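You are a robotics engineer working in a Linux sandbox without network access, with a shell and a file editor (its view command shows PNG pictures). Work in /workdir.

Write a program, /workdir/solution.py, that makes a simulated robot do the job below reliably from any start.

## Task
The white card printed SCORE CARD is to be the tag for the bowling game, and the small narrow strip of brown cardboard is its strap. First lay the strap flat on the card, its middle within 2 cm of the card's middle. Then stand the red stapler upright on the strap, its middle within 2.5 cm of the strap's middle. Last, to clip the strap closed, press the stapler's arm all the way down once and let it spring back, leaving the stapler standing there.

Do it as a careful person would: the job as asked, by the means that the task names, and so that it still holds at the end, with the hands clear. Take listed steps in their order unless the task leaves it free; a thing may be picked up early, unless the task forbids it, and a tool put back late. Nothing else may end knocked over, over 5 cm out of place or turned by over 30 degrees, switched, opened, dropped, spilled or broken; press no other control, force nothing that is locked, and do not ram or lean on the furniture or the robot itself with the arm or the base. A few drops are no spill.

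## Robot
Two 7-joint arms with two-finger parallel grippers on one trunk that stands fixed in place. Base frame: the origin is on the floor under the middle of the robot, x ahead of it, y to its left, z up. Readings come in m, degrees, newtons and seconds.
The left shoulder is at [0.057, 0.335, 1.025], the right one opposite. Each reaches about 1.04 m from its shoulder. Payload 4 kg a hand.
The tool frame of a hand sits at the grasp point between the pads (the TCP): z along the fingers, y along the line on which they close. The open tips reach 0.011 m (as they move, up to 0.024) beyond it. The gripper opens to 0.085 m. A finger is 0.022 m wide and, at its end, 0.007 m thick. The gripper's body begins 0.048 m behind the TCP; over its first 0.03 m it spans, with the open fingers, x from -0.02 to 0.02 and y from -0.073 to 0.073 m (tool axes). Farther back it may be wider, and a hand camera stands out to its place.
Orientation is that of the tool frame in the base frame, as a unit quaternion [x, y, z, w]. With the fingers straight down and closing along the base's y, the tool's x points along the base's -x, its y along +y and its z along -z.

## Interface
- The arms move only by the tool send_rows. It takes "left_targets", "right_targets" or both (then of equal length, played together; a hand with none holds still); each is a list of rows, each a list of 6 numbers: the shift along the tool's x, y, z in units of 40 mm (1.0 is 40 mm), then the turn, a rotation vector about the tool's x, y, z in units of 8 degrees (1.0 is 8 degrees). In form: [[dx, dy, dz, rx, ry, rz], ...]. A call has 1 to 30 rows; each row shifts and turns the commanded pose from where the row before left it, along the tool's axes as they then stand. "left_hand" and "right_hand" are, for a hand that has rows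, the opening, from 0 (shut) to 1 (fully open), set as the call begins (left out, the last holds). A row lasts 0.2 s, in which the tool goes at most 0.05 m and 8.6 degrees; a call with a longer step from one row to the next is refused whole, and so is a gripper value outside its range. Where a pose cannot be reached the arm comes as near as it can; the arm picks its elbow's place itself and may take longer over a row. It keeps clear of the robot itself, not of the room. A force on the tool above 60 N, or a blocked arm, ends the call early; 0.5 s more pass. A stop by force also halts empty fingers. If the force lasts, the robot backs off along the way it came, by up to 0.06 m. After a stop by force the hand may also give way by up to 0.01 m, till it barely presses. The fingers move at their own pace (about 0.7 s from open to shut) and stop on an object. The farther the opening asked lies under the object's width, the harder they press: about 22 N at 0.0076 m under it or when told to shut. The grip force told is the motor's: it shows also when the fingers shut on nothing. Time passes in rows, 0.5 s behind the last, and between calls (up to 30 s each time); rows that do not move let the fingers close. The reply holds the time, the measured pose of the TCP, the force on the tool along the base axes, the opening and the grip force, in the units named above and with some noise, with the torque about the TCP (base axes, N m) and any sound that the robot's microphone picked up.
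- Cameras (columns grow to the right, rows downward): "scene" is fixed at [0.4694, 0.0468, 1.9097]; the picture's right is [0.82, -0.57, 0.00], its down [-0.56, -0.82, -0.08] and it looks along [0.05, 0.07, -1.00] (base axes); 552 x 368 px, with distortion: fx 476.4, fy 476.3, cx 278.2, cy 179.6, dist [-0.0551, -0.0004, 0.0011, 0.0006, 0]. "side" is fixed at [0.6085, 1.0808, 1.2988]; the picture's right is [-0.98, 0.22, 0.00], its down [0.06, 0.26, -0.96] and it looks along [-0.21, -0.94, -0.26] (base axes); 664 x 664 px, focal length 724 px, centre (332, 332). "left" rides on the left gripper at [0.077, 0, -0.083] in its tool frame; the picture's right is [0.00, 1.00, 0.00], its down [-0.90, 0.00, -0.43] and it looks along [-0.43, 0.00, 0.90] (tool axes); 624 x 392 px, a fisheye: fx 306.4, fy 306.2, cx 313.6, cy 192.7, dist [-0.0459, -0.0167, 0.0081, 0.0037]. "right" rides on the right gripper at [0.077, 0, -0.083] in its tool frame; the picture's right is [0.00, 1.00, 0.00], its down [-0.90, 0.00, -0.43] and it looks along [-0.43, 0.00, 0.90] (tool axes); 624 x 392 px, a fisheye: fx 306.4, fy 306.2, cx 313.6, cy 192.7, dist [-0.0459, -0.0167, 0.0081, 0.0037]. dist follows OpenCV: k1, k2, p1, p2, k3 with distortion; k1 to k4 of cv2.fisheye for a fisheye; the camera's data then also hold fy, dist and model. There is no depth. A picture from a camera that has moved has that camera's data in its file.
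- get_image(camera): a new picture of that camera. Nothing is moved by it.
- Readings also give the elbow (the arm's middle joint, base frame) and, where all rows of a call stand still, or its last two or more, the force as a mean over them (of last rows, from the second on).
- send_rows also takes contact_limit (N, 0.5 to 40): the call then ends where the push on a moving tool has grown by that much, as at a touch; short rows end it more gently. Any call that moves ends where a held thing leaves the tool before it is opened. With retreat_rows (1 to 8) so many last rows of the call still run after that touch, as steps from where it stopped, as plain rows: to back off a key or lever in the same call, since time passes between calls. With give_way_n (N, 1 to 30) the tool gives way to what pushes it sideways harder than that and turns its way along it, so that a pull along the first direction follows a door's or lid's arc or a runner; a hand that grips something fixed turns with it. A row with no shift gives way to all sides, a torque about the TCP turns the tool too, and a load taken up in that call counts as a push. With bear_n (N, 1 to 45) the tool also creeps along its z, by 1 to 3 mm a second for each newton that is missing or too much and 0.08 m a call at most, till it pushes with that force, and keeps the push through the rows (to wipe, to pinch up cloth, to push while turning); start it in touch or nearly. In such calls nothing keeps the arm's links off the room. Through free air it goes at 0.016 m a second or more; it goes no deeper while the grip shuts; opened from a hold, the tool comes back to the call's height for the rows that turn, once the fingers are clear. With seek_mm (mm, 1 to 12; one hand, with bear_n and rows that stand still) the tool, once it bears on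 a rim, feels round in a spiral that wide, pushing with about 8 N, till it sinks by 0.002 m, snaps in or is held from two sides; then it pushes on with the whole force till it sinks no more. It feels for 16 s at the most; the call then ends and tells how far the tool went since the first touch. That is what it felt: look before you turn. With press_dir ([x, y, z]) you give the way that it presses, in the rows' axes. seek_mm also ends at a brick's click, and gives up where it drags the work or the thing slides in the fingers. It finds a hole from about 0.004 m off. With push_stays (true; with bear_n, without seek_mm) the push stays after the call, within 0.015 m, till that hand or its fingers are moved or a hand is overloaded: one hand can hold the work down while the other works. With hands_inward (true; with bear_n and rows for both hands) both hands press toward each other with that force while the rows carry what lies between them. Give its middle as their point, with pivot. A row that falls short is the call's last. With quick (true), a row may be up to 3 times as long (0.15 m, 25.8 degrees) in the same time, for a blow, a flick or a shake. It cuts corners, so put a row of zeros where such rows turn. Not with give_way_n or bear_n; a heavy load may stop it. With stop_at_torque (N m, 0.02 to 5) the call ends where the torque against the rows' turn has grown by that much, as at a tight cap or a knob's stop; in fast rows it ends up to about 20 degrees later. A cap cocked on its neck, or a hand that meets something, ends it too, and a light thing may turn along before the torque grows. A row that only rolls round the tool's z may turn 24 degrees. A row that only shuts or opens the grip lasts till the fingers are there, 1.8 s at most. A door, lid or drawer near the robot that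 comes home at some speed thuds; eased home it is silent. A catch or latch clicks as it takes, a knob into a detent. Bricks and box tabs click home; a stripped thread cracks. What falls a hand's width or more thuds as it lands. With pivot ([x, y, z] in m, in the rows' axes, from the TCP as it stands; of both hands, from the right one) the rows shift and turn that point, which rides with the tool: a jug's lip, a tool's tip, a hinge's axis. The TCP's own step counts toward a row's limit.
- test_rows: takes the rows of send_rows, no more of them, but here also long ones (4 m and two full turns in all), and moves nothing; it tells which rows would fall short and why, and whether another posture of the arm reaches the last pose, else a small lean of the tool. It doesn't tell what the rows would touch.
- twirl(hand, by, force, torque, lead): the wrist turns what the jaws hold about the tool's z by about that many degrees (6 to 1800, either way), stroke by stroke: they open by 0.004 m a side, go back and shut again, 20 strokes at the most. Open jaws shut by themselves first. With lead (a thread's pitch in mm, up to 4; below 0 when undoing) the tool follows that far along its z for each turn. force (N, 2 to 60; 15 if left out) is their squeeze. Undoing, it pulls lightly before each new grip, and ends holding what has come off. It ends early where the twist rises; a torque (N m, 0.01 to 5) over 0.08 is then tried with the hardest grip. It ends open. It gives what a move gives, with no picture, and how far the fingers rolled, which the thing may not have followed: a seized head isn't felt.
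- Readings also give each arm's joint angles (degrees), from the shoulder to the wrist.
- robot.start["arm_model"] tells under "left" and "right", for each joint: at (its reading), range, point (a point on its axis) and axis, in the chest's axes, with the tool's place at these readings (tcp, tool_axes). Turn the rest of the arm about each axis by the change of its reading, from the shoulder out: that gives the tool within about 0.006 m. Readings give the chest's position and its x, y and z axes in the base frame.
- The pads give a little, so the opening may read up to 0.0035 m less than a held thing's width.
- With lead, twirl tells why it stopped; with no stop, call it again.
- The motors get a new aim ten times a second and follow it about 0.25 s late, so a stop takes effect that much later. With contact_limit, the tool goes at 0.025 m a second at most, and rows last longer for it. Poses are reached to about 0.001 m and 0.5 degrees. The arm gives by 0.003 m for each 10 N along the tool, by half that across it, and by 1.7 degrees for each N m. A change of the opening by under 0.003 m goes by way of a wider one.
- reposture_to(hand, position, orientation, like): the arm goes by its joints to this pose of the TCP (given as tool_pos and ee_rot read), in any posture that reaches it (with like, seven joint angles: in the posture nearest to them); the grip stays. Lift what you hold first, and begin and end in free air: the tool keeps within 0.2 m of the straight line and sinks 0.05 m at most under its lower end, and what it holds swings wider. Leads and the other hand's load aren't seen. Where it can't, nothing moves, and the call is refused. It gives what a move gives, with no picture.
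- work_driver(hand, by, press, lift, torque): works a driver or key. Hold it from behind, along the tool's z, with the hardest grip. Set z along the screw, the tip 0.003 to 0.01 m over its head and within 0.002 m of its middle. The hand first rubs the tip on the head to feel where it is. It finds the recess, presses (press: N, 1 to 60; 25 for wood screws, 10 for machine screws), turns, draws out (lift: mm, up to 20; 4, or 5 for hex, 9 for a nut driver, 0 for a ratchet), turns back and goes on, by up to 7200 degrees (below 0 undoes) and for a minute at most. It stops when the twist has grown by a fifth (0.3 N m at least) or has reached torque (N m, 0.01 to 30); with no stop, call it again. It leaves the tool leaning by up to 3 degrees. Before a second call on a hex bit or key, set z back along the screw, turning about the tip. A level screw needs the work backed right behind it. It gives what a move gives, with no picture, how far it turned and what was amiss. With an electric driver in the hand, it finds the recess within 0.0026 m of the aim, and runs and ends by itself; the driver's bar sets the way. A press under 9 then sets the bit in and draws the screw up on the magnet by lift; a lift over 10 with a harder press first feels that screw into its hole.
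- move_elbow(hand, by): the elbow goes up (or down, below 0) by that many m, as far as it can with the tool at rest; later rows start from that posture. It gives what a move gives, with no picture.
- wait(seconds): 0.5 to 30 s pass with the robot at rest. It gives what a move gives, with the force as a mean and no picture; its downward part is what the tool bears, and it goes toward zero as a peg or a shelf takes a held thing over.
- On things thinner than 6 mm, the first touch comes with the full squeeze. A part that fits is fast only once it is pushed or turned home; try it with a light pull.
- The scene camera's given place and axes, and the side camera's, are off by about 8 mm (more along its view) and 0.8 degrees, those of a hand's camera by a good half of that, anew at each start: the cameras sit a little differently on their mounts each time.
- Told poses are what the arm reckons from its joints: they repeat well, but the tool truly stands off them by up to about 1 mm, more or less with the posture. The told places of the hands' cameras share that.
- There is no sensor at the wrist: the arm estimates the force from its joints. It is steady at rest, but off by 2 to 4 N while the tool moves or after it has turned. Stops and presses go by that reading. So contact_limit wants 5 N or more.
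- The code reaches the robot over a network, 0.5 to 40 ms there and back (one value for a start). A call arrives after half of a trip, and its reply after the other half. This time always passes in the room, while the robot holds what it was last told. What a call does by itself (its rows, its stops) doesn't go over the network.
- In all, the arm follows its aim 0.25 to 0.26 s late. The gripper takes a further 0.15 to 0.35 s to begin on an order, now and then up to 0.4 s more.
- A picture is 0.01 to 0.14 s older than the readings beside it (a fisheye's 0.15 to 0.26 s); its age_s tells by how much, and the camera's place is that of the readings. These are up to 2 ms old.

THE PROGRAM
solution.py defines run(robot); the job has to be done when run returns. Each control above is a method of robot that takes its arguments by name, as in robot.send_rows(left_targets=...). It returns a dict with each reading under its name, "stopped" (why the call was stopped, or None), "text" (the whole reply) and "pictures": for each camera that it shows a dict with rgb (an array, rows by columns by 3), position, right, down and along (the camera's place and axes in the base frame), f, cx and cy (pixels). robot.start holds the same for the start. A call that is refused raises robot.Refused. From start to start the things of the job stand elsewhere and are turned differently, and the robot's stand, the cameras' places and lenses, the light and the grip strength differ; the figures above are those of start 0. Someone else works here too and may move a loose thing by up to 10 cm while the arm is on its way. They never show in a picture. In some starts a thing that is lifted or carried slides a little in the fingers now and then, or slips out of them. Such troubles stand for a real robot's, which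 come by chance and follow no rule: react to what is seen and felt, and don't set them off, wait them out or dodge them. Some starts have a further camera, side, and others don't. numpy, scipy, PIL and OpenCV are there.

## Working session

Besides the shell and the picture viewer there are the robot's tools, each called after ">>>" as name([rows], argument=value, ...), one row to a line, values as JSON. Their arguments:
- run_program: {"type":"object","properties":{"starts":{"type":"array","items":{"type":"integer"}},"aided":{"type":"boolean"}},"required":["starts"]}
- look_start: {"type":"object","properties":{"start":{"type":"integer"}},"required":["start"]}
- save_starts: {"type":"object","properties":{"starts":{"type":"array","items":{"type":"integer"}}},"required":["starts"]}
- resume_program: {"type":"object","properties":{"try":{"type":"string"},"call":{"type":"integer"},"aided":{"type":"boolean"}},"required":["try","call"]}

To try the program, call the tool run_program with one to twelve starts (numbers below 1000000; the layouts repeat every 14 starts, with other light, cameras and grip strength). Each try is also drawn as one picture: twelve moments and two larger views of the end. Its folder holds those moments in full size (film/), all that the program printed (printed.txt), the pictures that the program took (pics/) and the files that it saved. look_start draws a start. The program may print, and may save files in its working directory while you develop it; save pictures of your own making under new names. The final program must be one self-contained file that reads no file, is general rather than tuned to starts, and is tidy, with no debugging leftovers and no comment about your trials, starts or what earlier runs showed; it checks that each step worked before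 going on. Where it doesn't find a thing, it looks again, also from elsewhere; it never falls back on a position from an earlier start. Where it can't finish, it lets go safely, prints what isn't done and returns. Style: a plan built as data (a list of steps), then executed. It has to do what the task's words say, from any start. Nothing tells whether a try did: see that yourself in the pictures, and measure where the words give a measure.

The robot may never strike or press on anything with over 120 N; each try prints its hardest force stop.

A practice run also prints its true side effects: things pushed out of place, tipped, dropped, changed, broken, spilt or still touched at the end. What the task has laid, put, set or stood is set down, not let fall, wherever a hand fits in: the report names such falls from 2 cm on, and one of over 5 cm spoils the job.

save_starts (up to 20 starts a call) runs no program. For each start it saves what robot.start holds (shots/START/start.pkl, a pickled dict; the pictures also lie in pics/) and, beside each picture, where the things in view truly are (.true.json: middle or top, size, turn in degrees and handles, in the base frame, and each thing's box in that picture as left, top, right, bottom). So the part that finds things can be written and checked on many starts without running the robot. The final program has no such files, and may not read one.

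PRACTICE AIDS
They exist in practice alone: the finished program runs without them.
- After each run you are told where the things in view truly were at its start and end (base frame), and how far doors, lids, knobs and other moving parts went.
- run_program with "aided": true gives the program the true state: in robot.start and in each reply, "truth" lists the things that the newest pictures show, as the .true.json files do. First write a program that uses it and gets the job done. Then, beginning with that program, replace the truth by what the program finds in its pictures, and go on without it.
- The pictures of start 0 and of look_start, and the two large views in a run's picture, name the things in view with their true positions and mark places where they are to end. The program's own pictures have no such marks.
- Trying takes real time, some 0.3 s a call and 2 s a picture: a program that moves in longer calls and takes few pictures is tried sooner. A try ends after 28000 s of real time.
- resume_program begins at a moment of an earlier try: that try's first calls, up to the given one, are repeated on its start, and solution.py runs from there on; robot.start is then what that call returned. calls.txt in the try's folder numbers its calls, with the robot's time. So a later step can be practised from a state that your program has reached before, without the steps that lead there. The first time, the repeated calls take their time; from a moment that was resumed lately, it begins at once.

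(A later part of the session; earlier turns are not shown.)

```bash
    change = start.inverse() @ end
    turn = np.degrees(Rotation.from_matrix(change.axes).as_rotvec())
    return [*(change.at / 0.04).tolist(), *(turn / 8).tolist()]


class Arm:
    """One arm with its gripper and camera. aim is the commanded pose, tool the measured one."""

    def __init__(self, robot, hand):
        self.robot, self.hand = robot, hand
        self.shoulder = np.array([0.057, 0.335 * SIDE[hand], 1.025])
        self.mount_error, self.mount_agreement = np.zeros(6), 0.0
        self.parked = False
        self.read(robot.start)
        self.aim = self.tool

    def read(self, reply):
        self.tool = Pose(np.array(reply[f"{self.hand}_tool_pos"], float),
                         Rotation.from_quat(reply[f"{self.hand}_ee_rot"]).as_matrix())
        self.opening = float(reply[f"{self.hand}_opening"])
        self.push = float(reply[f"{self.hand}_wrist_force"][2])

    @property
    def tip_height(self):
        tips = self.tool.carry(box((-FINGER_HALF_WIDTH, FINGER_HALF_WIDTH), [0], [tip_reach(self.opening)]))
        return float(tips[:, 2].min())

    def strain(self, tool, stretch=EASY_STRETCH):
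        """A cost for holding the tool so; infinite beyond the arm's reach."""
        x, y, z = tool.at - WRIST_TO_TCP * tool.axes[:, 2] - self.shoulder
        distance = (x * x + y * y + z * z) ** 0.5
        twist = abs(wrap(tool.yaw - np.degrees(np.arctan2(y, x))))
        if not 0.30 < distance < stretch or twist > 115:
            return np.inf
        return 300 * max(distance - 0.70, 0) + 0.2 * max(twist - 55, 0)

    def eased(self, tool):
        """The pose, leant out as far as it takes to bring it within reach."""
        leant = [tool.nudged([0, 0, 0, 0, lean, 0]) for lean in range(0, 31, 3)]
        return next((pose for pose in leant if np.isfinite(self.strain(pose))), tool)

    def move(self, poses, step=0.04, opening=None, touch=None, rest=0):
        """Goes through the poses. With touch (N), stops at that push and tells whether it did."""
        path = [self.aim]
        for pose in poses:
            path += between(path[-1], pose, step)
        path += path[-1:] * rest
        options = {} if touch is None else {"contact_limit": touch}
        if opening is not None:
            options[f"{self.hand}_hand"] = float(min(opening / WIDE_OPEN, 1))
        self.parked = False
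        for first in range(0, len(path) - 1, 30):
            part = path[first:first + 31]
            reply = self.robot.send_rows(**{f"{self.hand}_targets": list(map(row, part, part[1:]))}, **options)
            self.read(reply)
            fell_short = "out of reach" in reply["text"]
            self.aim = self.tool if reply["stopped"] or fell_short else part[-1]
            if fell_short:
                raise Trouble("the arm fell short of a pose")
            if reply["stopped"]:
                if touch is None:
                    raise Trouble(reply["stopped"])
                return True
        return False

    def move_gently(self, pose, rest=0):
        if self.move([pose], step=0.005, touch=8, rest=rest):
            raise Trouble("the hand met something")

    def feel_down(self, depth):
        """Sinks slowly till something is felt, by depth at the most; tells whether it was."""
        return self.move([self.aim.shifted(-depth * UP)], step=0.0015, touch=6)

    def rise_to(self, tip_height):
        """Straight up, slowly at first, and leaning out only where the reach runs out."""
        rise = tip_height - self.tip_height
        if rise > 0.002:
            start = self.aim.at_height(self.tool.at[2])
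            stages = [height for height in (0.003, 0.008, 0.018, 0.04, 0.07) if height < rise] + [rise]
            self.move([self.eased(start.shifted(height * UP)) for height in stages])

    def set_fingers(self, opening):
        self.move([], opening=opening, rest=1)

    def park(self, bench):
        """To the arm's own side, the elbow up and the wrist in the middle of its range."""
        place = self.shoulder + [0.34, 0.10 * SIDE[self.hand], bench + 0.27 - self.shoulder[2]]
        reply = self.robot.reposture_to(
            hand=self.hand, position=place.tolist(), like=[-18, 0, 0, 90, 0, 80, 15],
            orientation=Rotation.from_matrix(tool_axes(0, 12)).as_quat().tolist())
        self.read(reply)
        self.aim, self.parked = self.tool, not reply["stopped"]

    def look(self):
        picture = self.robot.get_image(camera=self.hand)["pictures"][self.hand]
        if self.mount_agreement < 0.9 and self.opening > WIDE_OPEN - 0.002:
            error, agreement = measure_mount(picture, self.tool, self.opening)
            if agreement > max(self.mount_agreement, 0.6):
                self.mount_error, self.mount_agreement = error, agreement
        view = View(picture, self.mount_error)
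        view.hide([self.tool.carry(part) for part in finger_parts(self.opening)])
        return view

    def look_at(self, point, aside=0.0):
        """Takes a picture of a point on the bench from above, with the fingers out of the way."""
        yaw = np.degrees(np.arctan2(*(point - self.shoulder)[1::-1]))
        for lean in range(25, 56, 5):
            axes = tool_axes(yaw, lean)
            back = LOOK_HEIGHT * np.tan(np.radians(lean - 15))
            camera = level_pose(point, yaw).carry([-back, aside, LOOK_HEIGHT])
            pose = Pose(camera - axes @ CAMERA_ON_TOOL, axes)
            if np.isfinite(self.strain(pose)):
                self.move([pose], opening=WIDE_OPEN, rest=2 if self.opening > 0.08 else 5)
                return self.look()
        return None
E
cat > p5_job.py <<'E'


# ---------------------------------------------------------------- the job

class Job:
    """What is known of the bench, and the steps' actions and checks."""

    def __init__(self, robot):
        self.robot = robot
        self.arms = [Arm(robot, hand) for hand in HANDS]
        self.arm = self.arms[0]
        self.bench, self.bench_measured = USUAL_BENCH_HEIGHT, False
        self.places = {}
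        self.load = None
        self.pressed = self.sprung_back = False

    # -- finding things

    def use(self, arm):
        """Makes it the working arm, with the other one out of its way."""
        if arm is not self.arm and not self.arm.parked:
            self.arm.park(self.bench)
        self.arm = arm

    def floor_under(self, thing, point):
        below = {CARD: [], STRAP: [CARD], STAPLER: [CARD, STRAP]}[thing]
        return self.bench + sum(other.height for other in below
                                if other in self.places and other.distance(self.places[other], point) == 0)

    def seen_from_afar(self, thing, picture):
        return spot(thing, View(picture), BENCH_MIDDLE, 0.57, self.bench)

    def leads(self, thing):
        """Points worth a close look: where it was last, what the fixed cameras show, the whole bench."""
        if thing in self.places:
            yield self.places.pop(thing).at
        if not self.arm.parked:
            self.arm.park(self.bench)
        for camera in ("scene", "side"):
            if camera in self.robot.start["pictures"]:
                picture = self.robot.get_image(camera=camera)["pictures"][camera]
                yield from (sighting.pose.at for sighting in self.seen_from_afar(thing, picture)[:2])
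        for y, x in product((0.32, 0.11, -0.11, -0.32), (-0.15, 0.10)):
            yield np.array([BENCH_MIDDLE[0] + x, BENCH_MIDDLE[1] + y, self.bench])

    def inspect(self, thing):
        """Finds the thing and measures its pose from three close views, which it returns."""
        for lead in self.leads(thing):
            if abs(lead[1] - self.arm.shoulder[1]) > 0.65:
                self.use(min(self.arms, key=lambda arm: abs(lead[1] - arm.shoulder[1])))
            for _ in range(3):
                view = self.arm.look_at(lead)
                found = spot(thing, view, lead, 0.24, self.floor_under(thing, lead)) if view else []
                if not found:
                    break
                centred, lead = np.linalg.norm(found[0].pose.at - lead) < 0.045, found[0].pose.at
                if not centred:
                    continue
                views = [view, *filter(None, (self.arm.look_at(lead, aside) for aside in (-0.11, 0.11)))]
                spread = (0.02, 0.02, 0.004 if self.bench_measured else 0.02, 0, 0, 15)
                sighting = fit_either_way(thing, found[0].pose, views, spread)
                if sighting.agreement > 0.72:
                    if not self.bench_measured:
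                        self.bench, self.bench_measured = float(sighting.pose.at[2]), True
                    self.places[thing] = sighting.pose.at_height(self.floor_under(thing, sighting.pose.at))
                    return views
        raise Trouble(f"the {thing.name} is nowhere to be seen")

    def follow(self, thing, views):
        """Brings a flat thing's place up to date from views taken for something else."""
        place = self.places[thing]
        sighting = fit_thing(thing, place, views)
        if sighting.in_view > 0.3 and sighting.agreement > 0.6:
            self.places[thing] = sighting.pose
            return True
        for other in spot(thing, views[0], place.at, 0.18, self.bench):
            if other.agreement > 0.8 and other.in_view > 0.6:
                self.places[thing] = other.pose.at_height(self.floor_under(thing, other.pose.at))
                return True
        return sighting.in_view <= 0.3

    # -- taking, carrying and setting down

    def choose_arm(self, thing, goals):
        self.use(min(self.arms, key=lambda arm: plan_transfer(arm, thing, self.places[thing], goals).cost
                     + (arm is not self.arm)))

    def in_hand(self, thing, expected, view):
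        """The tool's pose in the frame of the thing that it holds."""
        if self.arm.opening < thing.width - 0.009:
            raise Trouble(f"the {thing.name} is not in the fingers")
        sighting = fit_thing(thing, expected, [view], (0.02, 0.003, 0.004, 0, 5, 3), (40, 20, 10, 5))
        if sighting.agreement < 0.5:
            raise Trouble(f"the {thing.name} does not lie well in the fingers")
        return sighting.pose

    def take(self, thing, grip):
        """Brings the fingertips down to the bench on both sides of the thing and shuts them."""
        arm, place = self.arm, self.places[thing]
        gap = thing.height + HOVER
        arm.move([arm.eased((place @ grip.tool).shifted(SAFE_HEIGHT * UP))], opening=grip.opening, rest=2)
        arm.move_gently((place @ grip.tool).shifted(gap * UP), rest=1)
        sighting = fit_thing(thing, place, [arm.look()], reaches=(20, 10, 4))
        if sighting.agreement < 0.6 or apart(sighting.pose, place) > 0.008:
            raise Trouble(f"the {thing.name} is no longer where it was")
        place = self.places[thing] = sighting.pose
        arm.move([(place @ grip.tool).shifted(gap * UP)])
        if gap > 2 * HOVER:
            arm.move_gently((place @ grip.tool).shifted(HOVER * UP))
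        if not arm.feel_down(arm.tip_height - place.at[2] + 0.016) or arm.tip_height > place.at[2] + 0.008:
            raise Trouble("the fingertips did not come down on the bench")
        if thing is STRAP and place.at[2] == self.bench:
            self.bench = arm.tip_height
        growth = tip_reach(thing.width) - tip_reach(grip.opening)
        if thing is STAPLER:
            arm.move([arm.aim.shifted(growth * UP)])
        self.load = thing, place
        arm.set_fingers(0)
        if arm.opening > thing.width + 0.003:
            raise Trouble(f"the fingers did not shut squarely on the {thing.name}")
        held = self.in_hand(thing, place, arm.look())
        if apart(held, place) > 0.012:
            raise Trouble(f"the {thing.name} is not held where it should be")
        self.places[thing] = level_pose(held.at, held.yaw).at_height(place.at[2])
        return self.places[thing].inverse() @ arm.tool

    def carry(self, thing, hold, goal, room):
        """Takes the held thing to just above the goal; returns how it is held now, and a view."""
        arm = self.arm
        route = plan_route(arm, room, thing, self.places[thing], goal, hold)
        try:
            arm.move(route[:1], step=0.008)
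            arm.move(route[1:], step=0.022, rest=2)
        finally:
            now = arm.tool @ hold.inverse()
            self.places[thing] = level_pose(now.at, now.yaw)
        view = arm.look()
        held = self.in_hand(thing, now, view)
        self.places[thing] = level_pose(held.at, held.yaw)
        return (held if held.tilt > 4 else self.places[thing]).inverse() @ arm.tool, view

    def set_down(self, thing, hold, goal, opening):
        arm = self.arm
        arm.move([goal.at_height(max(self.places[thing].at[2], goal.at[2] + HOVER)) @ hold], step=0.01)
        if not arm.move([goal.shifted(0.010 * UP) @ hold], step=0.005, touch=6):
            arm.feel_down(0.028)
        self.let_go(opening)
        self.places[thing] = goal

    def let_go(self, opening):
        self.arm.set_fingers(opening)
        self.load = None
        self.arm.rise_to(self.bench + SAFE_HEIGHT)

    def deliver(self, thing, transfer, room, base):
        """Moves the thing onto the base, and goes after the base if that is moved meanwhile."""
        if transfer.grip is None:
            raise Trouble(f"the {thing.name} cannot be brought there with this arm")
        on_base = self.places[base].inverse() @ transfer.goal
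        home, opening = self.places[thing], transfer.grip.opening
        hold = self.take(thing, transfer.grip)
        stop = self.viewpoint(transfer.goal, hold, room) if thing is STAPLER else transfer.goal
        for _ in range(5):
            hold, view = self.carry(thing, hold, stop, room)
            in_sight = [self.follow(flat, [view]) for flat in dict.fromkeys((CARD, base))]
            goal = self.places[base] @ on_base
            hand = (goal @ hold).carry(hand_cloud(opening))
            moved_too_tight = apart(goal, transfer.goal) > 0.01 and (
                room.gap(np.vstack([hand, goal.carry(STAPLER.cloud(0.01))]), thing) < 0.008
                or np.isinf(self.arm.strain(goal.shifted((thing.height + HOVER) * UP) @ hold)))
            if not all(in_sight) or moved_too_tight or (base is STRAP and not self.strap_is_laid()):
                break
            if apart(goal, self.places[thing]) < 0.012:
                self.set_down(thing, hold, goal, opening)
                return
            stop = goal
        hold, _ = self.carry(thing, hold, home, room)
        self.set_down(thing, hold, home, opening)
        raise Trouble(f"the {base.name} is no longer where it was")

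    def viewpoint(self, goal, hold, room):
        """A stop beside the goal, from which the held stapler does not hide the strap."""
        cloud = np.vstack([hold.carry(hand_cloud(STAPLER.width)), STAPLER.cloud(0.01)]) + CARRY_HEIGHTS[0] * UP
        stops = [goal @ level_pose([0, aside, 0], 0) for aside in (-0.075, 0.075)]
        stops = [stop for stop in stops if room.gap(stop.carry(cloud), STAPLER) >= room.AMPLE
                 and room.over_bench(stop.at) and np.isfinite(self.arm.strain(stop.shifted(0.04 * UP) @ hold))]
        return min(stops, key=lambda stop: apart(stop, self.places[STAPLER]), default=goal)

    def move_stapler_aside(self):
        """Stands the stapler on a free spot nearby, clear of the card and the strap."""
        self.choose_arm(STAPLER, [(0, self.places[STAPLER])])
        room = Surroundings(self.inspect(STAPLER), self.bench, self.places)
        place, cloud = self.places[STAPLER], STAPLER.cloud(0.012)
        goals = []
        for distance, way in product((0.06, 0.10, 0.14, 0.19), range(0, 360, 30)):
            goal = place.shifted(distance * level_pose(np.zeros(3), way).axes[:, 0]).at_height(self.bench)
            points = goal.carry(cloud)
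            if all(map(room.over_bench, points[::7])) and all(
                    flat.distance(self.places[flat], points).min() > margin
                    for flat, margin in ((CARD, 0.04), (STRAP, 0.07)) if flat in self.places):
                goals.append((20 * distance + room.crowding(points, STAPLER), goal))
        transfer = plan_transfer(self.arm, STAPLER, place, goals, room)
        if transfer.grip is None:
            raise Trouble("there is no free spot for the stapler")
        hold, _ = self.carry(STAPLER, self.take(STAPLER, transfer.grip), transfer.goal, room)
        self.set_down(STAPLER, hold, transfer.goal, transfer.grip.opening)

    def stapler_covers(self, thing):
        return (STAPLER in self.places and thing in self.places
                and STAPLER.distance(self.places[STAPLER], self.places[thing].at) < 0.025)

    def recover(self):
        """Sets down whatever is still held and lifts the hand clear."""
        arm = self.arm
        if self.load is not None:
            thing, _ = self.load
            if arm.opening > 0.002:
                arm.feel_down(arm.tip_height - self.bench + 0.010)
            self.let_go(max(arm.opening + 0.012, 0))
        arm.rise_to(self.bench + SAFE_HEIGHT)

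    # -- the steps

    def find_things(self):
        for arm in self.arms:
            if not arm.parked:
                arm.park(self.bench)
        picture = self.robot.get_image(camera="scene")["pictures"]["scene"]
        for thing in (CARD, STAPLER, STRAP):
            if thing not in self.places:
                found = self.seen_from_afar(thing, picture)
                if found:
                    self.places[thing] = found[0].pose
                else:
                    self.inspect(thing)

    def things_are_found(self):
        return len(self.places) == 3

    def strap_goals(self, room=None):
        """The card's middle at every turn; best wholly on the card and with room for the stapler."""
        card, goals = self.places[CARD], []
        later = np.vstack([STAPLER.cloud(0.01) * [1.12, 1, 1], tips_at(np.zeros(3), 0, 0, 0.05).carry(hand_cloud(0.05))])
        for turn in range(0, 360, 12):
            goal = card @ level_pose(CARD.height * UP, turn)
            overhang = CARD.distance(card, goal.carry(STRAP.shape)).max()
            cost = 500 * overhang + 0.03 * abs(wrap(goal.yaw - self.places[STAPLER].yaw, 180))
            cost += min(arm.strain((goal @ tips_at([0.03, 0, 0.08], way, lean, 0))) + 0.3 * lean
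                        for arm, way, lean in product(self.arms, (0, 180), range(0, 41, 8)))
            goals.append((cost + (room.crowding(goal.carry(later), STAPLER) if room else 0), goal))
        return goals

    def lay_strap(self):
        if self.stapler_covers(CARD) or self.stapler_covers(STRAP):
            self.move_stapler_aside()
        self.choose_arm(STRAP, self.strap_goals()[::3])
        views = self.inspect(CARD) + self.inspect(STRAP)
        for view in views[::3]:
            found = spot(STAPLER, view, view.camera.at, 0.24, self.bench)
            if found and found[0].in_view > 0.6 and found[0].agreement > 0.75:
                self.places[STAPLER] = fit_either_way(STAPLER, found[0].pose, views).pose
        room = Surroundings(views, self.bench, self.places)
        transfer = plan_transfer(self.arm, STRAP, self.places[STRAP], self.strap_goals(room), room)
        if transfer.grip is not None:
            hand = np.vstack([(pose @ transfer.grip.tool).carry(hand_cloud(transfer.grip.opening))
                              for pose in (self.places[STRAP], transfer.goal)])
            if room.gap(hand, STRAP) < min(0.004, room.gap(hand, STAPLER)):
                self.move_stapler_aside()
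                return
        self.deliver(STRAP, transfer, room, CARD)
        self.inspect_strap_on_card()

    def inspect_strap_on_card(self):
        views = self.inspect(STRAP)
        if not self.follow(CARD, views):
            self.inspect(CARD)
        return views

    def strap_is_laid(self):
        return self.things_are_found() and apart(self.places[STRAP], self.places[CARD]) < 0.013

    def stapler_goals(self, room=None):
        """Along the strap, set back a little so that the strap also bears the spot that is pressed."""
        goals = [self.places[STRAP] @ level_pose(STRAP.height * UP, turn) @ level_pose([-0.007, 0, 0], 0)
                 for turn in (0, 180)]
        return [(room.crowding(goal.carry(STAPLER.cloud(0.01)), STAPLER) if room else 0, goal) for goal in goals]

    def stand_stapler(self):
        if self.stapler_covers(STRAP):
            self.move_stapler_aside()
        self.choose_arm(STAPLER, self.stapler_goals())
        views = self.inspect_strap_on_card()
        if not self.strap_is_laid():
            raise Trouble("the strap is no longer on the card's middle")
        room = Surroundings(views + self.inspect(STAPLER), self.bench, self.places)
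        transfer = plan_transfer(self.arm, STAPLER, self.places[STAPLER], self.stapler_goals(room), room)
        self.deliver(STAPLER, transfer, room, STRAP)
        self.inspect_stack()

    def inspect_stack(self):
        """Measures stapler and card; the strap is still between them if it shows nowhere else."""
        views = self.inspect(STAPLER)
        if not self.follow(CARD, views[:1]):
            self.inspect(CARD)
        self.follow(STRAP, views[:1])
        return views

    def stapler_stands(self):
        if not self.strap_is_laid():
            return False
        along, across, _ = (self.places[STRAP].inverse() @ self.places[STAPLER]).at
        return np.hypot(along, across) < 0.020 and abs(across) < 0.008

    def press_stapler(self):
        """One stroke with the shut fingertips, along the arc of the stapler's arm and into its stop."""
        def strokes(arm):
            for turn, lean in product((0, 180), range(4, 45, 5)):
                edge_to_middle = FINGER_HALF_WIDTH * tool_axes(turn, lean)[0, 0]
                tool = tips_at(PRESS_TOP + [edge_to_middle, 0, 0], turn, lean, 0)
                yield arm.strain((self.places[STAPLER] @ tool).shifted(HOVER * UP)) + 0.1 * lean, tool

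        self.use(min(self.arms, key=lambda arm: min(cost for cost, _ in strokes(arm)) + 3 * (arm is not self.arm)))
        arm = self.arm
        if arm.mount_agreement == 0:
            self.inspect_stack()
        place = self.places[STAPLER]
        cost, tool = min(strokes(arm), key=lambda stroke: stroke[0])
        if np.isinf(cost):
            raise Trouble("the stapler's arm is out of reach")
        arm.move([arm.eased((place @ tool).shifted((SAFE_HEIGHT - STAPLER.height) * UP))], opening=0, rest=4)
        arm.move_gently((place @ tool).shifted(HOVER * UP), rest=1)
        sighting = fit_thing(STAPLER, place, [arm.look()], (0.004, 0.004, 0, 0, 0, 0.5), (14, 8, 4))
        if sighting.agreement < 0.5 or apart(sighting.pose, place) > 0.007:
            raise Trouble("the stapler is no longer where it was")
        top = sighting.pose @ tool
        bottom = top.shifted(place.axes @ (PRESS_BOTTOM - PRESS_TOP))
        free_push = arm.push
        stopped = arm.move([top.shifted(0.004 * UP), top, bottom, bottom.shifted(-0.011 * UP)],
                           step=0.002, touch=35, rest=2)
        depth = place.at[2] + PRESS_BOTTOM[2] - arm.tip_height
        self.pressed = abs(depth) < 0.006 and (stopped or arm.push - free_push > 8)
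        arm.move([bottom.at_height(max(bottom.at[2], arm.aim.at[2])), top, top.shifted(HOVER * UP)], step=0.004)
        arm.rise_to(self.bench + SAFE_HEIGHT)
        if not self.pressed:
            self.inspect_stack()

    def check_stapler(self):
        """The stapler's outline only fits with its arm up."""
        self.inspect_stack()
        self.sprung_back = True

    def clear_hands(self):
        for arm in self.arms:
            if not arm.parked:
                arm.park(self.bench)


Step = namedtuple("Step", "name action is_done tries")


def build_plan(job):
    return [Step("find the card, the strap and the stapler", job.find_things, job.things_are_found, 3),
            Step("lay the strap on the card", job.lay_strap, job.strap_is_laid, 8),
            Step("stand the stapler on the strap", job.stand_stapler, job.stapler_stands, 8),
            Step("press the stapler's arm down", job.press_stapler, lambda: job.pressed, 4),
            Step("see that the arm has sprung back", job.check_stapler, lambda: job.sprung_back, 2),
            Step("take the hands clear", job.clear_hands, lambda: all(arm.parked for arm in job.arms), 2)]


def execute(plan, job):
    """Always works on the first step that does not hold, so a step that came undone is made good."""
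    tries_left = {step.name: step.tries for step in plan}
    while True:
        step = next((step for step in plan if not step.is_done()), None)
        if step is None or tries_left[step.name] == 0:
            return
        tries_left[step.name] -= 1
        for action in (step.action, job.recover):
            try:
                action()
            except (Trouble, job.robot.Refused) as trouble:
                print(f"While trying to {step.name}: {trouble}")


def run(robot):
    job = Job(robot)
    plan = build_plan(job)
    execute(plan, job)
    undone = [step.name for step in plan if not step.is_done()]
    print("Not done: " + "; ".join(undone) if undone else "The job is done.")
E
python3 - <<'E'
s=open('p1_geometry.py').read()
s=s.replace('''WRIST_TO_TCP = 0.31
''','''CAMERA_ON_TOOL = np.array([0.077, 0.0, -0.083])
WRIST_TO_TCP = 0.31
EASY_STRETCH, FULL_STRETCH = 0.722, 0.731  # from shoulder to wrist

LOOK_HEIGHT = 0.26  # of a hand's camera over the bench
SAFE_HEIGHT = 0.115  # of the fingertips, over mugs and tins
HOVER = 0.014  # of the fingertips over a thing, for the last look
CARRY_HEIGHTS = (0.03, 0.06, 0.09, 0.125)

# The spot that is pressed, in the stapler's frame, with its arm up and with its arm down.
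PRESS_TOP = np.array([0.036, 0.0, 0.058])
PRESS_BOTTOM = np.array([0.040, 0.0, 0.0435])
''').replace('WIDE_OPEN = 0.085','BENCH_MIDDLE = (0.7, 0.0)  # of the area ahead that is searched\n\nWIDE_OPEN = 0.085')
open('p1_geometry.py','w').write(s)
E
cat p1_geometry.py p2_vision.py p4_arm.py p3_room.py p5_job.py > core.py; mkdir -p old; mv p[1-5]_*.py old/
cat > harness.py <<'E'


# ===== development harness =====
import pickle as _pk, time as _tm
_log=open('log.txt','w',buffering=1)
np.set_printoptions(precision=4,suppress=True,linewidth=200)
_N={'card':'cardboard score card','strap':'cardboard strip','stapler':'stapler'}
_T={}
def L(*a): print(*a,file=_log)
def _ps(p): return f'{np.round(p.at*1000,1)} yaw {p.yaw:.1f} tilt {p.tilt:.1f}'
class _Proxy:
    def __init__(s,r): s.r=r; s.start=r.start; s.Refused=r.Refused; s.n=0; s.k=0; s.tr(r.start)
    def tr(s,r):
        for t in r.get('truth') or []:
            if t['name'] in _N.values():
                o=_T.get(t['name'])
                if o is None or o['centre']!=t['centre'] or o['tilt']!=t['tilt']: L('      TRUE',t['name'],t['centre'],t['yaw'],t['tilt'])
                _T[t['name']]=t
    def __getattr__(s,name):
        def f(**k):
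            r=getattr(s.r,name)(**k); s.k+=1
            if name=='get_image': L(f'  #{s.k} pic {s.n}',k['camera']); _pk.dump(r,open(f"{s.n:03d}_{k['camera']}.pkl",'wb')); s.n+=1; s.tr(r)
            else:
                h=k.get('hand') or ('left' if 'left_targets' in k else 'right')
                L(f"  #{s.k} {r['time_s']} {name[:4]} {h[0]} n={len(k.get(h+'_targets',[]))} c={k.get('contact_limit')}",r[h+'_tool_pos'],'F',r[h+'_wrist_force'],'w',r[h+'_opening'],'J',[round(a) for a in r[h+'_joint angles']],(r['stopped'] or '')[:110],[(a,b) for a,b in r.items() if a not in s.r.start and a!='truth' and 'mean' not in a and 'allow' not in a and 'stopped' not in a] or '')
            return r
        return f
_ft=fit_thing
def fit_thing(thing,guess,views,*a,**k):
    r=_ft(thing,guess,views,*a,**k)
    import sys; who=sys._getframe(1).f_code.co_name
    if who=='fit_either_way': who=sys._getframe(2).f_code.co_name
    t=_T.get(_N[thing.name]); L(f'    fit[{who}]',thing.name,len(views),_ps(r.pose),f'view {r.in_view:.2f} agree {r.agreement:.2f}','err '+str(np.round((r.pose.at[:2]-t['centre'][:2])*1000,1)) if t else '')
    return r
_pt=plan_transfer
def plan_transfer(arm,thing,place,goals,room=None):
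    t0=_tm.process_time(); r=_pt(arm,thing,place,goals,room)
    if r.grip: L('PLAN',arm.hand,thing.name,f'cost {r.cost:.1f} grip',_ps(r.grip.tool),r.grip.opening,'goal',_ps(r.goal),'gaps',[round(room.gap((p@r.grip.tool).carry(hand_cloud(r.grip.opening)),thing)*1000,1) for p in (place,r.goal)] if room else '',f'{_tm.process_time()-t0:.1f}s')
    else: L('PLAN',arm.hand,thing.name,'none')
    if room: _pk.dump((room.everything.data,room.top,room.grid[0,0]),open(f'room_{_tm.time():.0f}.pk','wb'))
    return r
_pr=plan_route
def plan_route(arm,room,thing,start,goal,hold):
    t0=_tm.process_time(); r=_pr(arm,room,thing,start,goal,hold); L('ROUTE',[np.round((p@hold.inverse()).at*1000).tolist() for p in r],f'{_tm.process_time()-t0:.1f}s'); return r
def _wrap(n):
    f=getattr(Job,n)
    def g(s,*a,**k):
        L('>>',n,*[x.name for x in a if isinstance(x,Thing)],f'bench {s.bench:.4f}')
        try: return f(s,*a,**k)
        except Trouble as e: L('!!',n,e); raise
    setattr(Job,n,g)
for _n in ('find_things','lay_strap','stand_stapler','press_stapler','check_stapler','take','carry','set_down','move_stapler_aside','inspect'): _wrap(_n)
_run=run
def run(robot):
    p=_Proxy(robot)
    if 'prepare' in globals(): prepare(p)
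    _run(p)
E
cat core.py harness.py > ../solution.py; python3 -c "import core"
```

```text
(no output)
```

>>> run_program(starts=[0,1,8], aided=true)

```text
start 0: the program ran to its end; ended at 161 s after 107 calls; force stops 0; side effects: none; picture: runs/007_start0/film.png
truly, at the start (base frame, m): cardboard strip middle [0.709, 0.205, 0.882], turned 180.0 degrees; cardboard score card middle [0.658, -0.01, 0.882], turned 102.0 degrees; stapler middle [0.532, 0.036, 0.896], turned 180.0 degrees; stapler arm middle [0.531, 0.036, 0.921], turned to -0.0 degrees (shut 0.0, open 9.0); vice screw bar middle [0.36, 0.52, 0.926], turned to -0.0 degrees (shut 0.0, open 200.0); vice jaw middle [0.435, 0.52, 0.95], slid to -0.0 (shut 0.0, open 0.08)
truly, at the end (base frame, m): cardboard strip middle [0.66, -0.013, 0.885], turned 139.0 degrees; cardboard score card middle [0.658, -0.011, 0.881], turned 103.0 degrees; stapler middle [0.648, -0.006, 0.902], turned 143.0 degrees; stapler arm middle [0.647, -0.005, 0.927], turned to -0.0 degrees (shut 0.0, open 9.0); vice jaw middle [0.435, 0.52, 0.95], slid to -0.0 (shut 0.0, open 0.08); vice screw bar middle [0.36, 0.52, 0.926], turned to -0.0 degrees (shut 0.0, open 200.0); cardboard sign middle [0.55, -0.55, 0.882], turned -90.0 degrees; cardboard snippet middle [0.617, 0.471, 0.882], turned -40.0 degrees; cardboard snippet middle [0.639, 0.439, 0.882], turned -110.0 degrees; cardboard template middle [0.573, 0.2, 0.882], turned -90.0 degrees; cardboard snippet middle [0.66, 0.469, 0.882], turned 180.0 degrees; art brush middle [0.55, -0.7, 0.886], turned -90.0 degrees; lid middle [0.72, -0.25, 0.953], turned -90.0 degrees; small enamel tin middle [0.72, -0.25, 0.915], turned -90.0 degrees
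truly, parts that move: stapler arm turns from 0 (shut) to 9 (open) degrees: -0 at the start, -0 to 9 on the way, -0 at the end; vice screw bar turns from 0 (shut) to 200 (open) degrees: -0 at the start, -0 to -0 on the way, -0 at the end; vice jaw slides from 0 (shut) to 80 (open) mm: -0 at the start, -0 to -0 on the way, -0 at the end; left workbench drawer slides from 0 (shut) to 385 (open) mm: 0 at the start, 0 to 0 on the way, 0 at the end; timer dial turns from 0 (shut) to 355 (open) degrees: 0 at the start, 0 to 0 on the way, 0 at the end
The job is done.

start 1: the program ran to its end; ended at 143 s after 87 calls; force stops 0; side effects: none; picture: runs/007_start1/film.png
truly, at the start (base frame, m): cardboard strip middle [0.49, 0.08, 0.882], turned 180.0 degrees; cardboard score card middle [0.706, 0.153, 0.882], turned 148.0 degrees; stapler middle [0.766, -0.057, 0.896], turned 180.0 degrees; stapler arm middle [0.765, -0.057, 0.921], turned to -0.0 degrees (shut 0.0, open 9.0); lid middle [0.72, -0.15, 0.953], turned -90.0 degrees; small enamel tin middle [0.72, -0.15, 0.915], turned -90.0 degrees; cardboard sign middle [0.55, -0.45, 0.882], turned -90.0 degrees; cardboard template middle [0.573, 0.3, 0.882], turned -90.0 degrees; mug middle [0.79, -0.3, 0.927], turned -90.0 degrees
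truly, at the end (base frame, m): cardboard strip middle [0.708, 0.152, 0.885], turned -176.0 degrees; cardboard score card middle [0.705, 0.153, 0.881], turned 148.0 degrees; stapler middle [0.705, 0.15, 0.902], turned -176.0 degrees; stapler arm middle [0.704, 0.15, 0.927], turned to -0.0 degrees (shut 0.0, open 9.0); vice jaw middle [0.435, 0.62, 0.95], slid to -0.0 (shut 0.0, open 0.08); vice screw bar middle [0.36, 0.62, 0.926], turned to -0.0 degrees (shut 0.0, open 200.0); cardboard sign middle [0.55, -0.45, 0.882], turned -90.0 degrees; cardboard template middle [0.573, 0.3, 0.882], turned -90.0 degrees; art brush middle [0.55, -0.6, 0.886], turned -90.0 degrees; cardboard snippet middle [0.617, 0.571, 0.882], turned -40.0 degrees; cardboard snippet middle [0.639, 0.539, 0.882], turned -110.0 degrees; cardboard snippet middle [0.66, 0.569, 0.882], turned 180.0 degrees
truly, parts that move: stapler arm turns from 0 (shut) to 9 (open) degrees: -0 at the start, -0 to 9 on the way, -0 at the end; vice jaw slides from 0 (shut) to 80 (open) mm: -0 at the start, -0 to -0 on the way, -0 at the end; vice screw bar turns from 0 (shut) to 200 (open) degrees: -0 at the start, -0 to -0 on the way, -0 at the end; timer dial turns from 0 (shut) to 355 (open) degrees: 0 at the start, 0 to 0 on the way, 0 at the end; bottom left small parts cabinet drawer slides from 0 (shut) to 125 (open) mm: 0 at the start, 0 to 0 on the way, 0 at the end; bottom middle small parts cabinet drawer slides from 0 (shut) to 125 (open) mm: 0 at the start, 0 to 0 on the way, 0 at the end
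The job is done.

start 8: the program ran to its end; ended at 218 s after 147 calls; force stops 0; side effects: none; picture: runs/007_start8/film.png
truly, at the start (base frame, m): cardboard strip middle [0.548, 0.067, 0.882], turned 180.0 degrees; cardboard score card middle [0.744, 0.023, 0.882], turned -116.0 degrees; stapler middle [0.592, 0.003, 0.896], turned 180.0 degrees; stapler arm middle [0.591, 0.003, 0.921], turned to -0.0 degrees (shut 0.0, open 9.0); cardboard template middle [0.623, 0.25, 0.882], turned -90.0 degrees; vice jaw middle [0.485, 0.57, 0.95], slid to -0.0 (shut 0.0, open 0.08); vice screw bar middle [0.41, 0.57, 0.926], turned to -0.0 degrees (shut 0.0, open 200.0)
truly, at the end (base frame, m): cardboard strip middle [0.742, 0.022, 0.885], turned 172.0 degrees; cardboard score card middle [0.744, 0.022, 0.881], turned -117.0 degrees; stapler middle [0.742, 0.022, 0.902], turned 173.0 degrees; stapler arm middle [0.74, 0.022, 0.927], turned to -0.0 degrees (shut 0.0, open 9.0); vice jaw middle [0.485, 0.57, 0.95], slid to -0.0 (shut 0.0, open 0.08); vice screw bar middle [0.41, 0.57, 0.926], turned to -0.0 degrees (shut 0.0, open 200.0); cardboard sign middle [0.6, -0.5, 0.882], turned -90.0 degrees; cardboard template middle [0.623, 0.25, 0.882], turned -90.0 degrees; cardboard snippet middle [0.667, 0.52, 0.882], turned -40.0 degrees; cardboard snippet middle [0.689, 0.489, 0.882], turned -110.0 degrees; art brush middle [0.6, -0.65, 0.886], turned -90.0 degrees; cardboard snippet middle [0.71, 0.519, 0.882], turned 180.0 degrees
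truly, parts that move: stapler arm turns from 0 (shut) to 9 (open) degrees: -0 at the start, -0 to 9 on the way, -0 at the end; vice jaw slides from 0 (shut) to 80 (open) mm: -0 at the start, -0 to -0 on the way, -0 at the end; vice screw bar turns from 0 (shut) to 200 (open) degrees: -0 at the start, -0 to -0 on the way, -0 at the end; left workbench drawer slides from 0 (shut) to 385 (open) mm: 0 at the start, 0 to 0 on the way, 0 at the end; right workbench drawer slides from 0 (shut) to 385 (open) mm: 0 at the start, 0 to 0 on the way, 0 at the end; timer dial turns from 0 (shut) to 355 (open) degrees: 0 at the start, 0 to 0 on the way, 0 at the end
While trying to lay the strap on the card: stopped in row 8 (left hand): the held thing left the tool; the commanded pose is now the measured one
The job is done.
```

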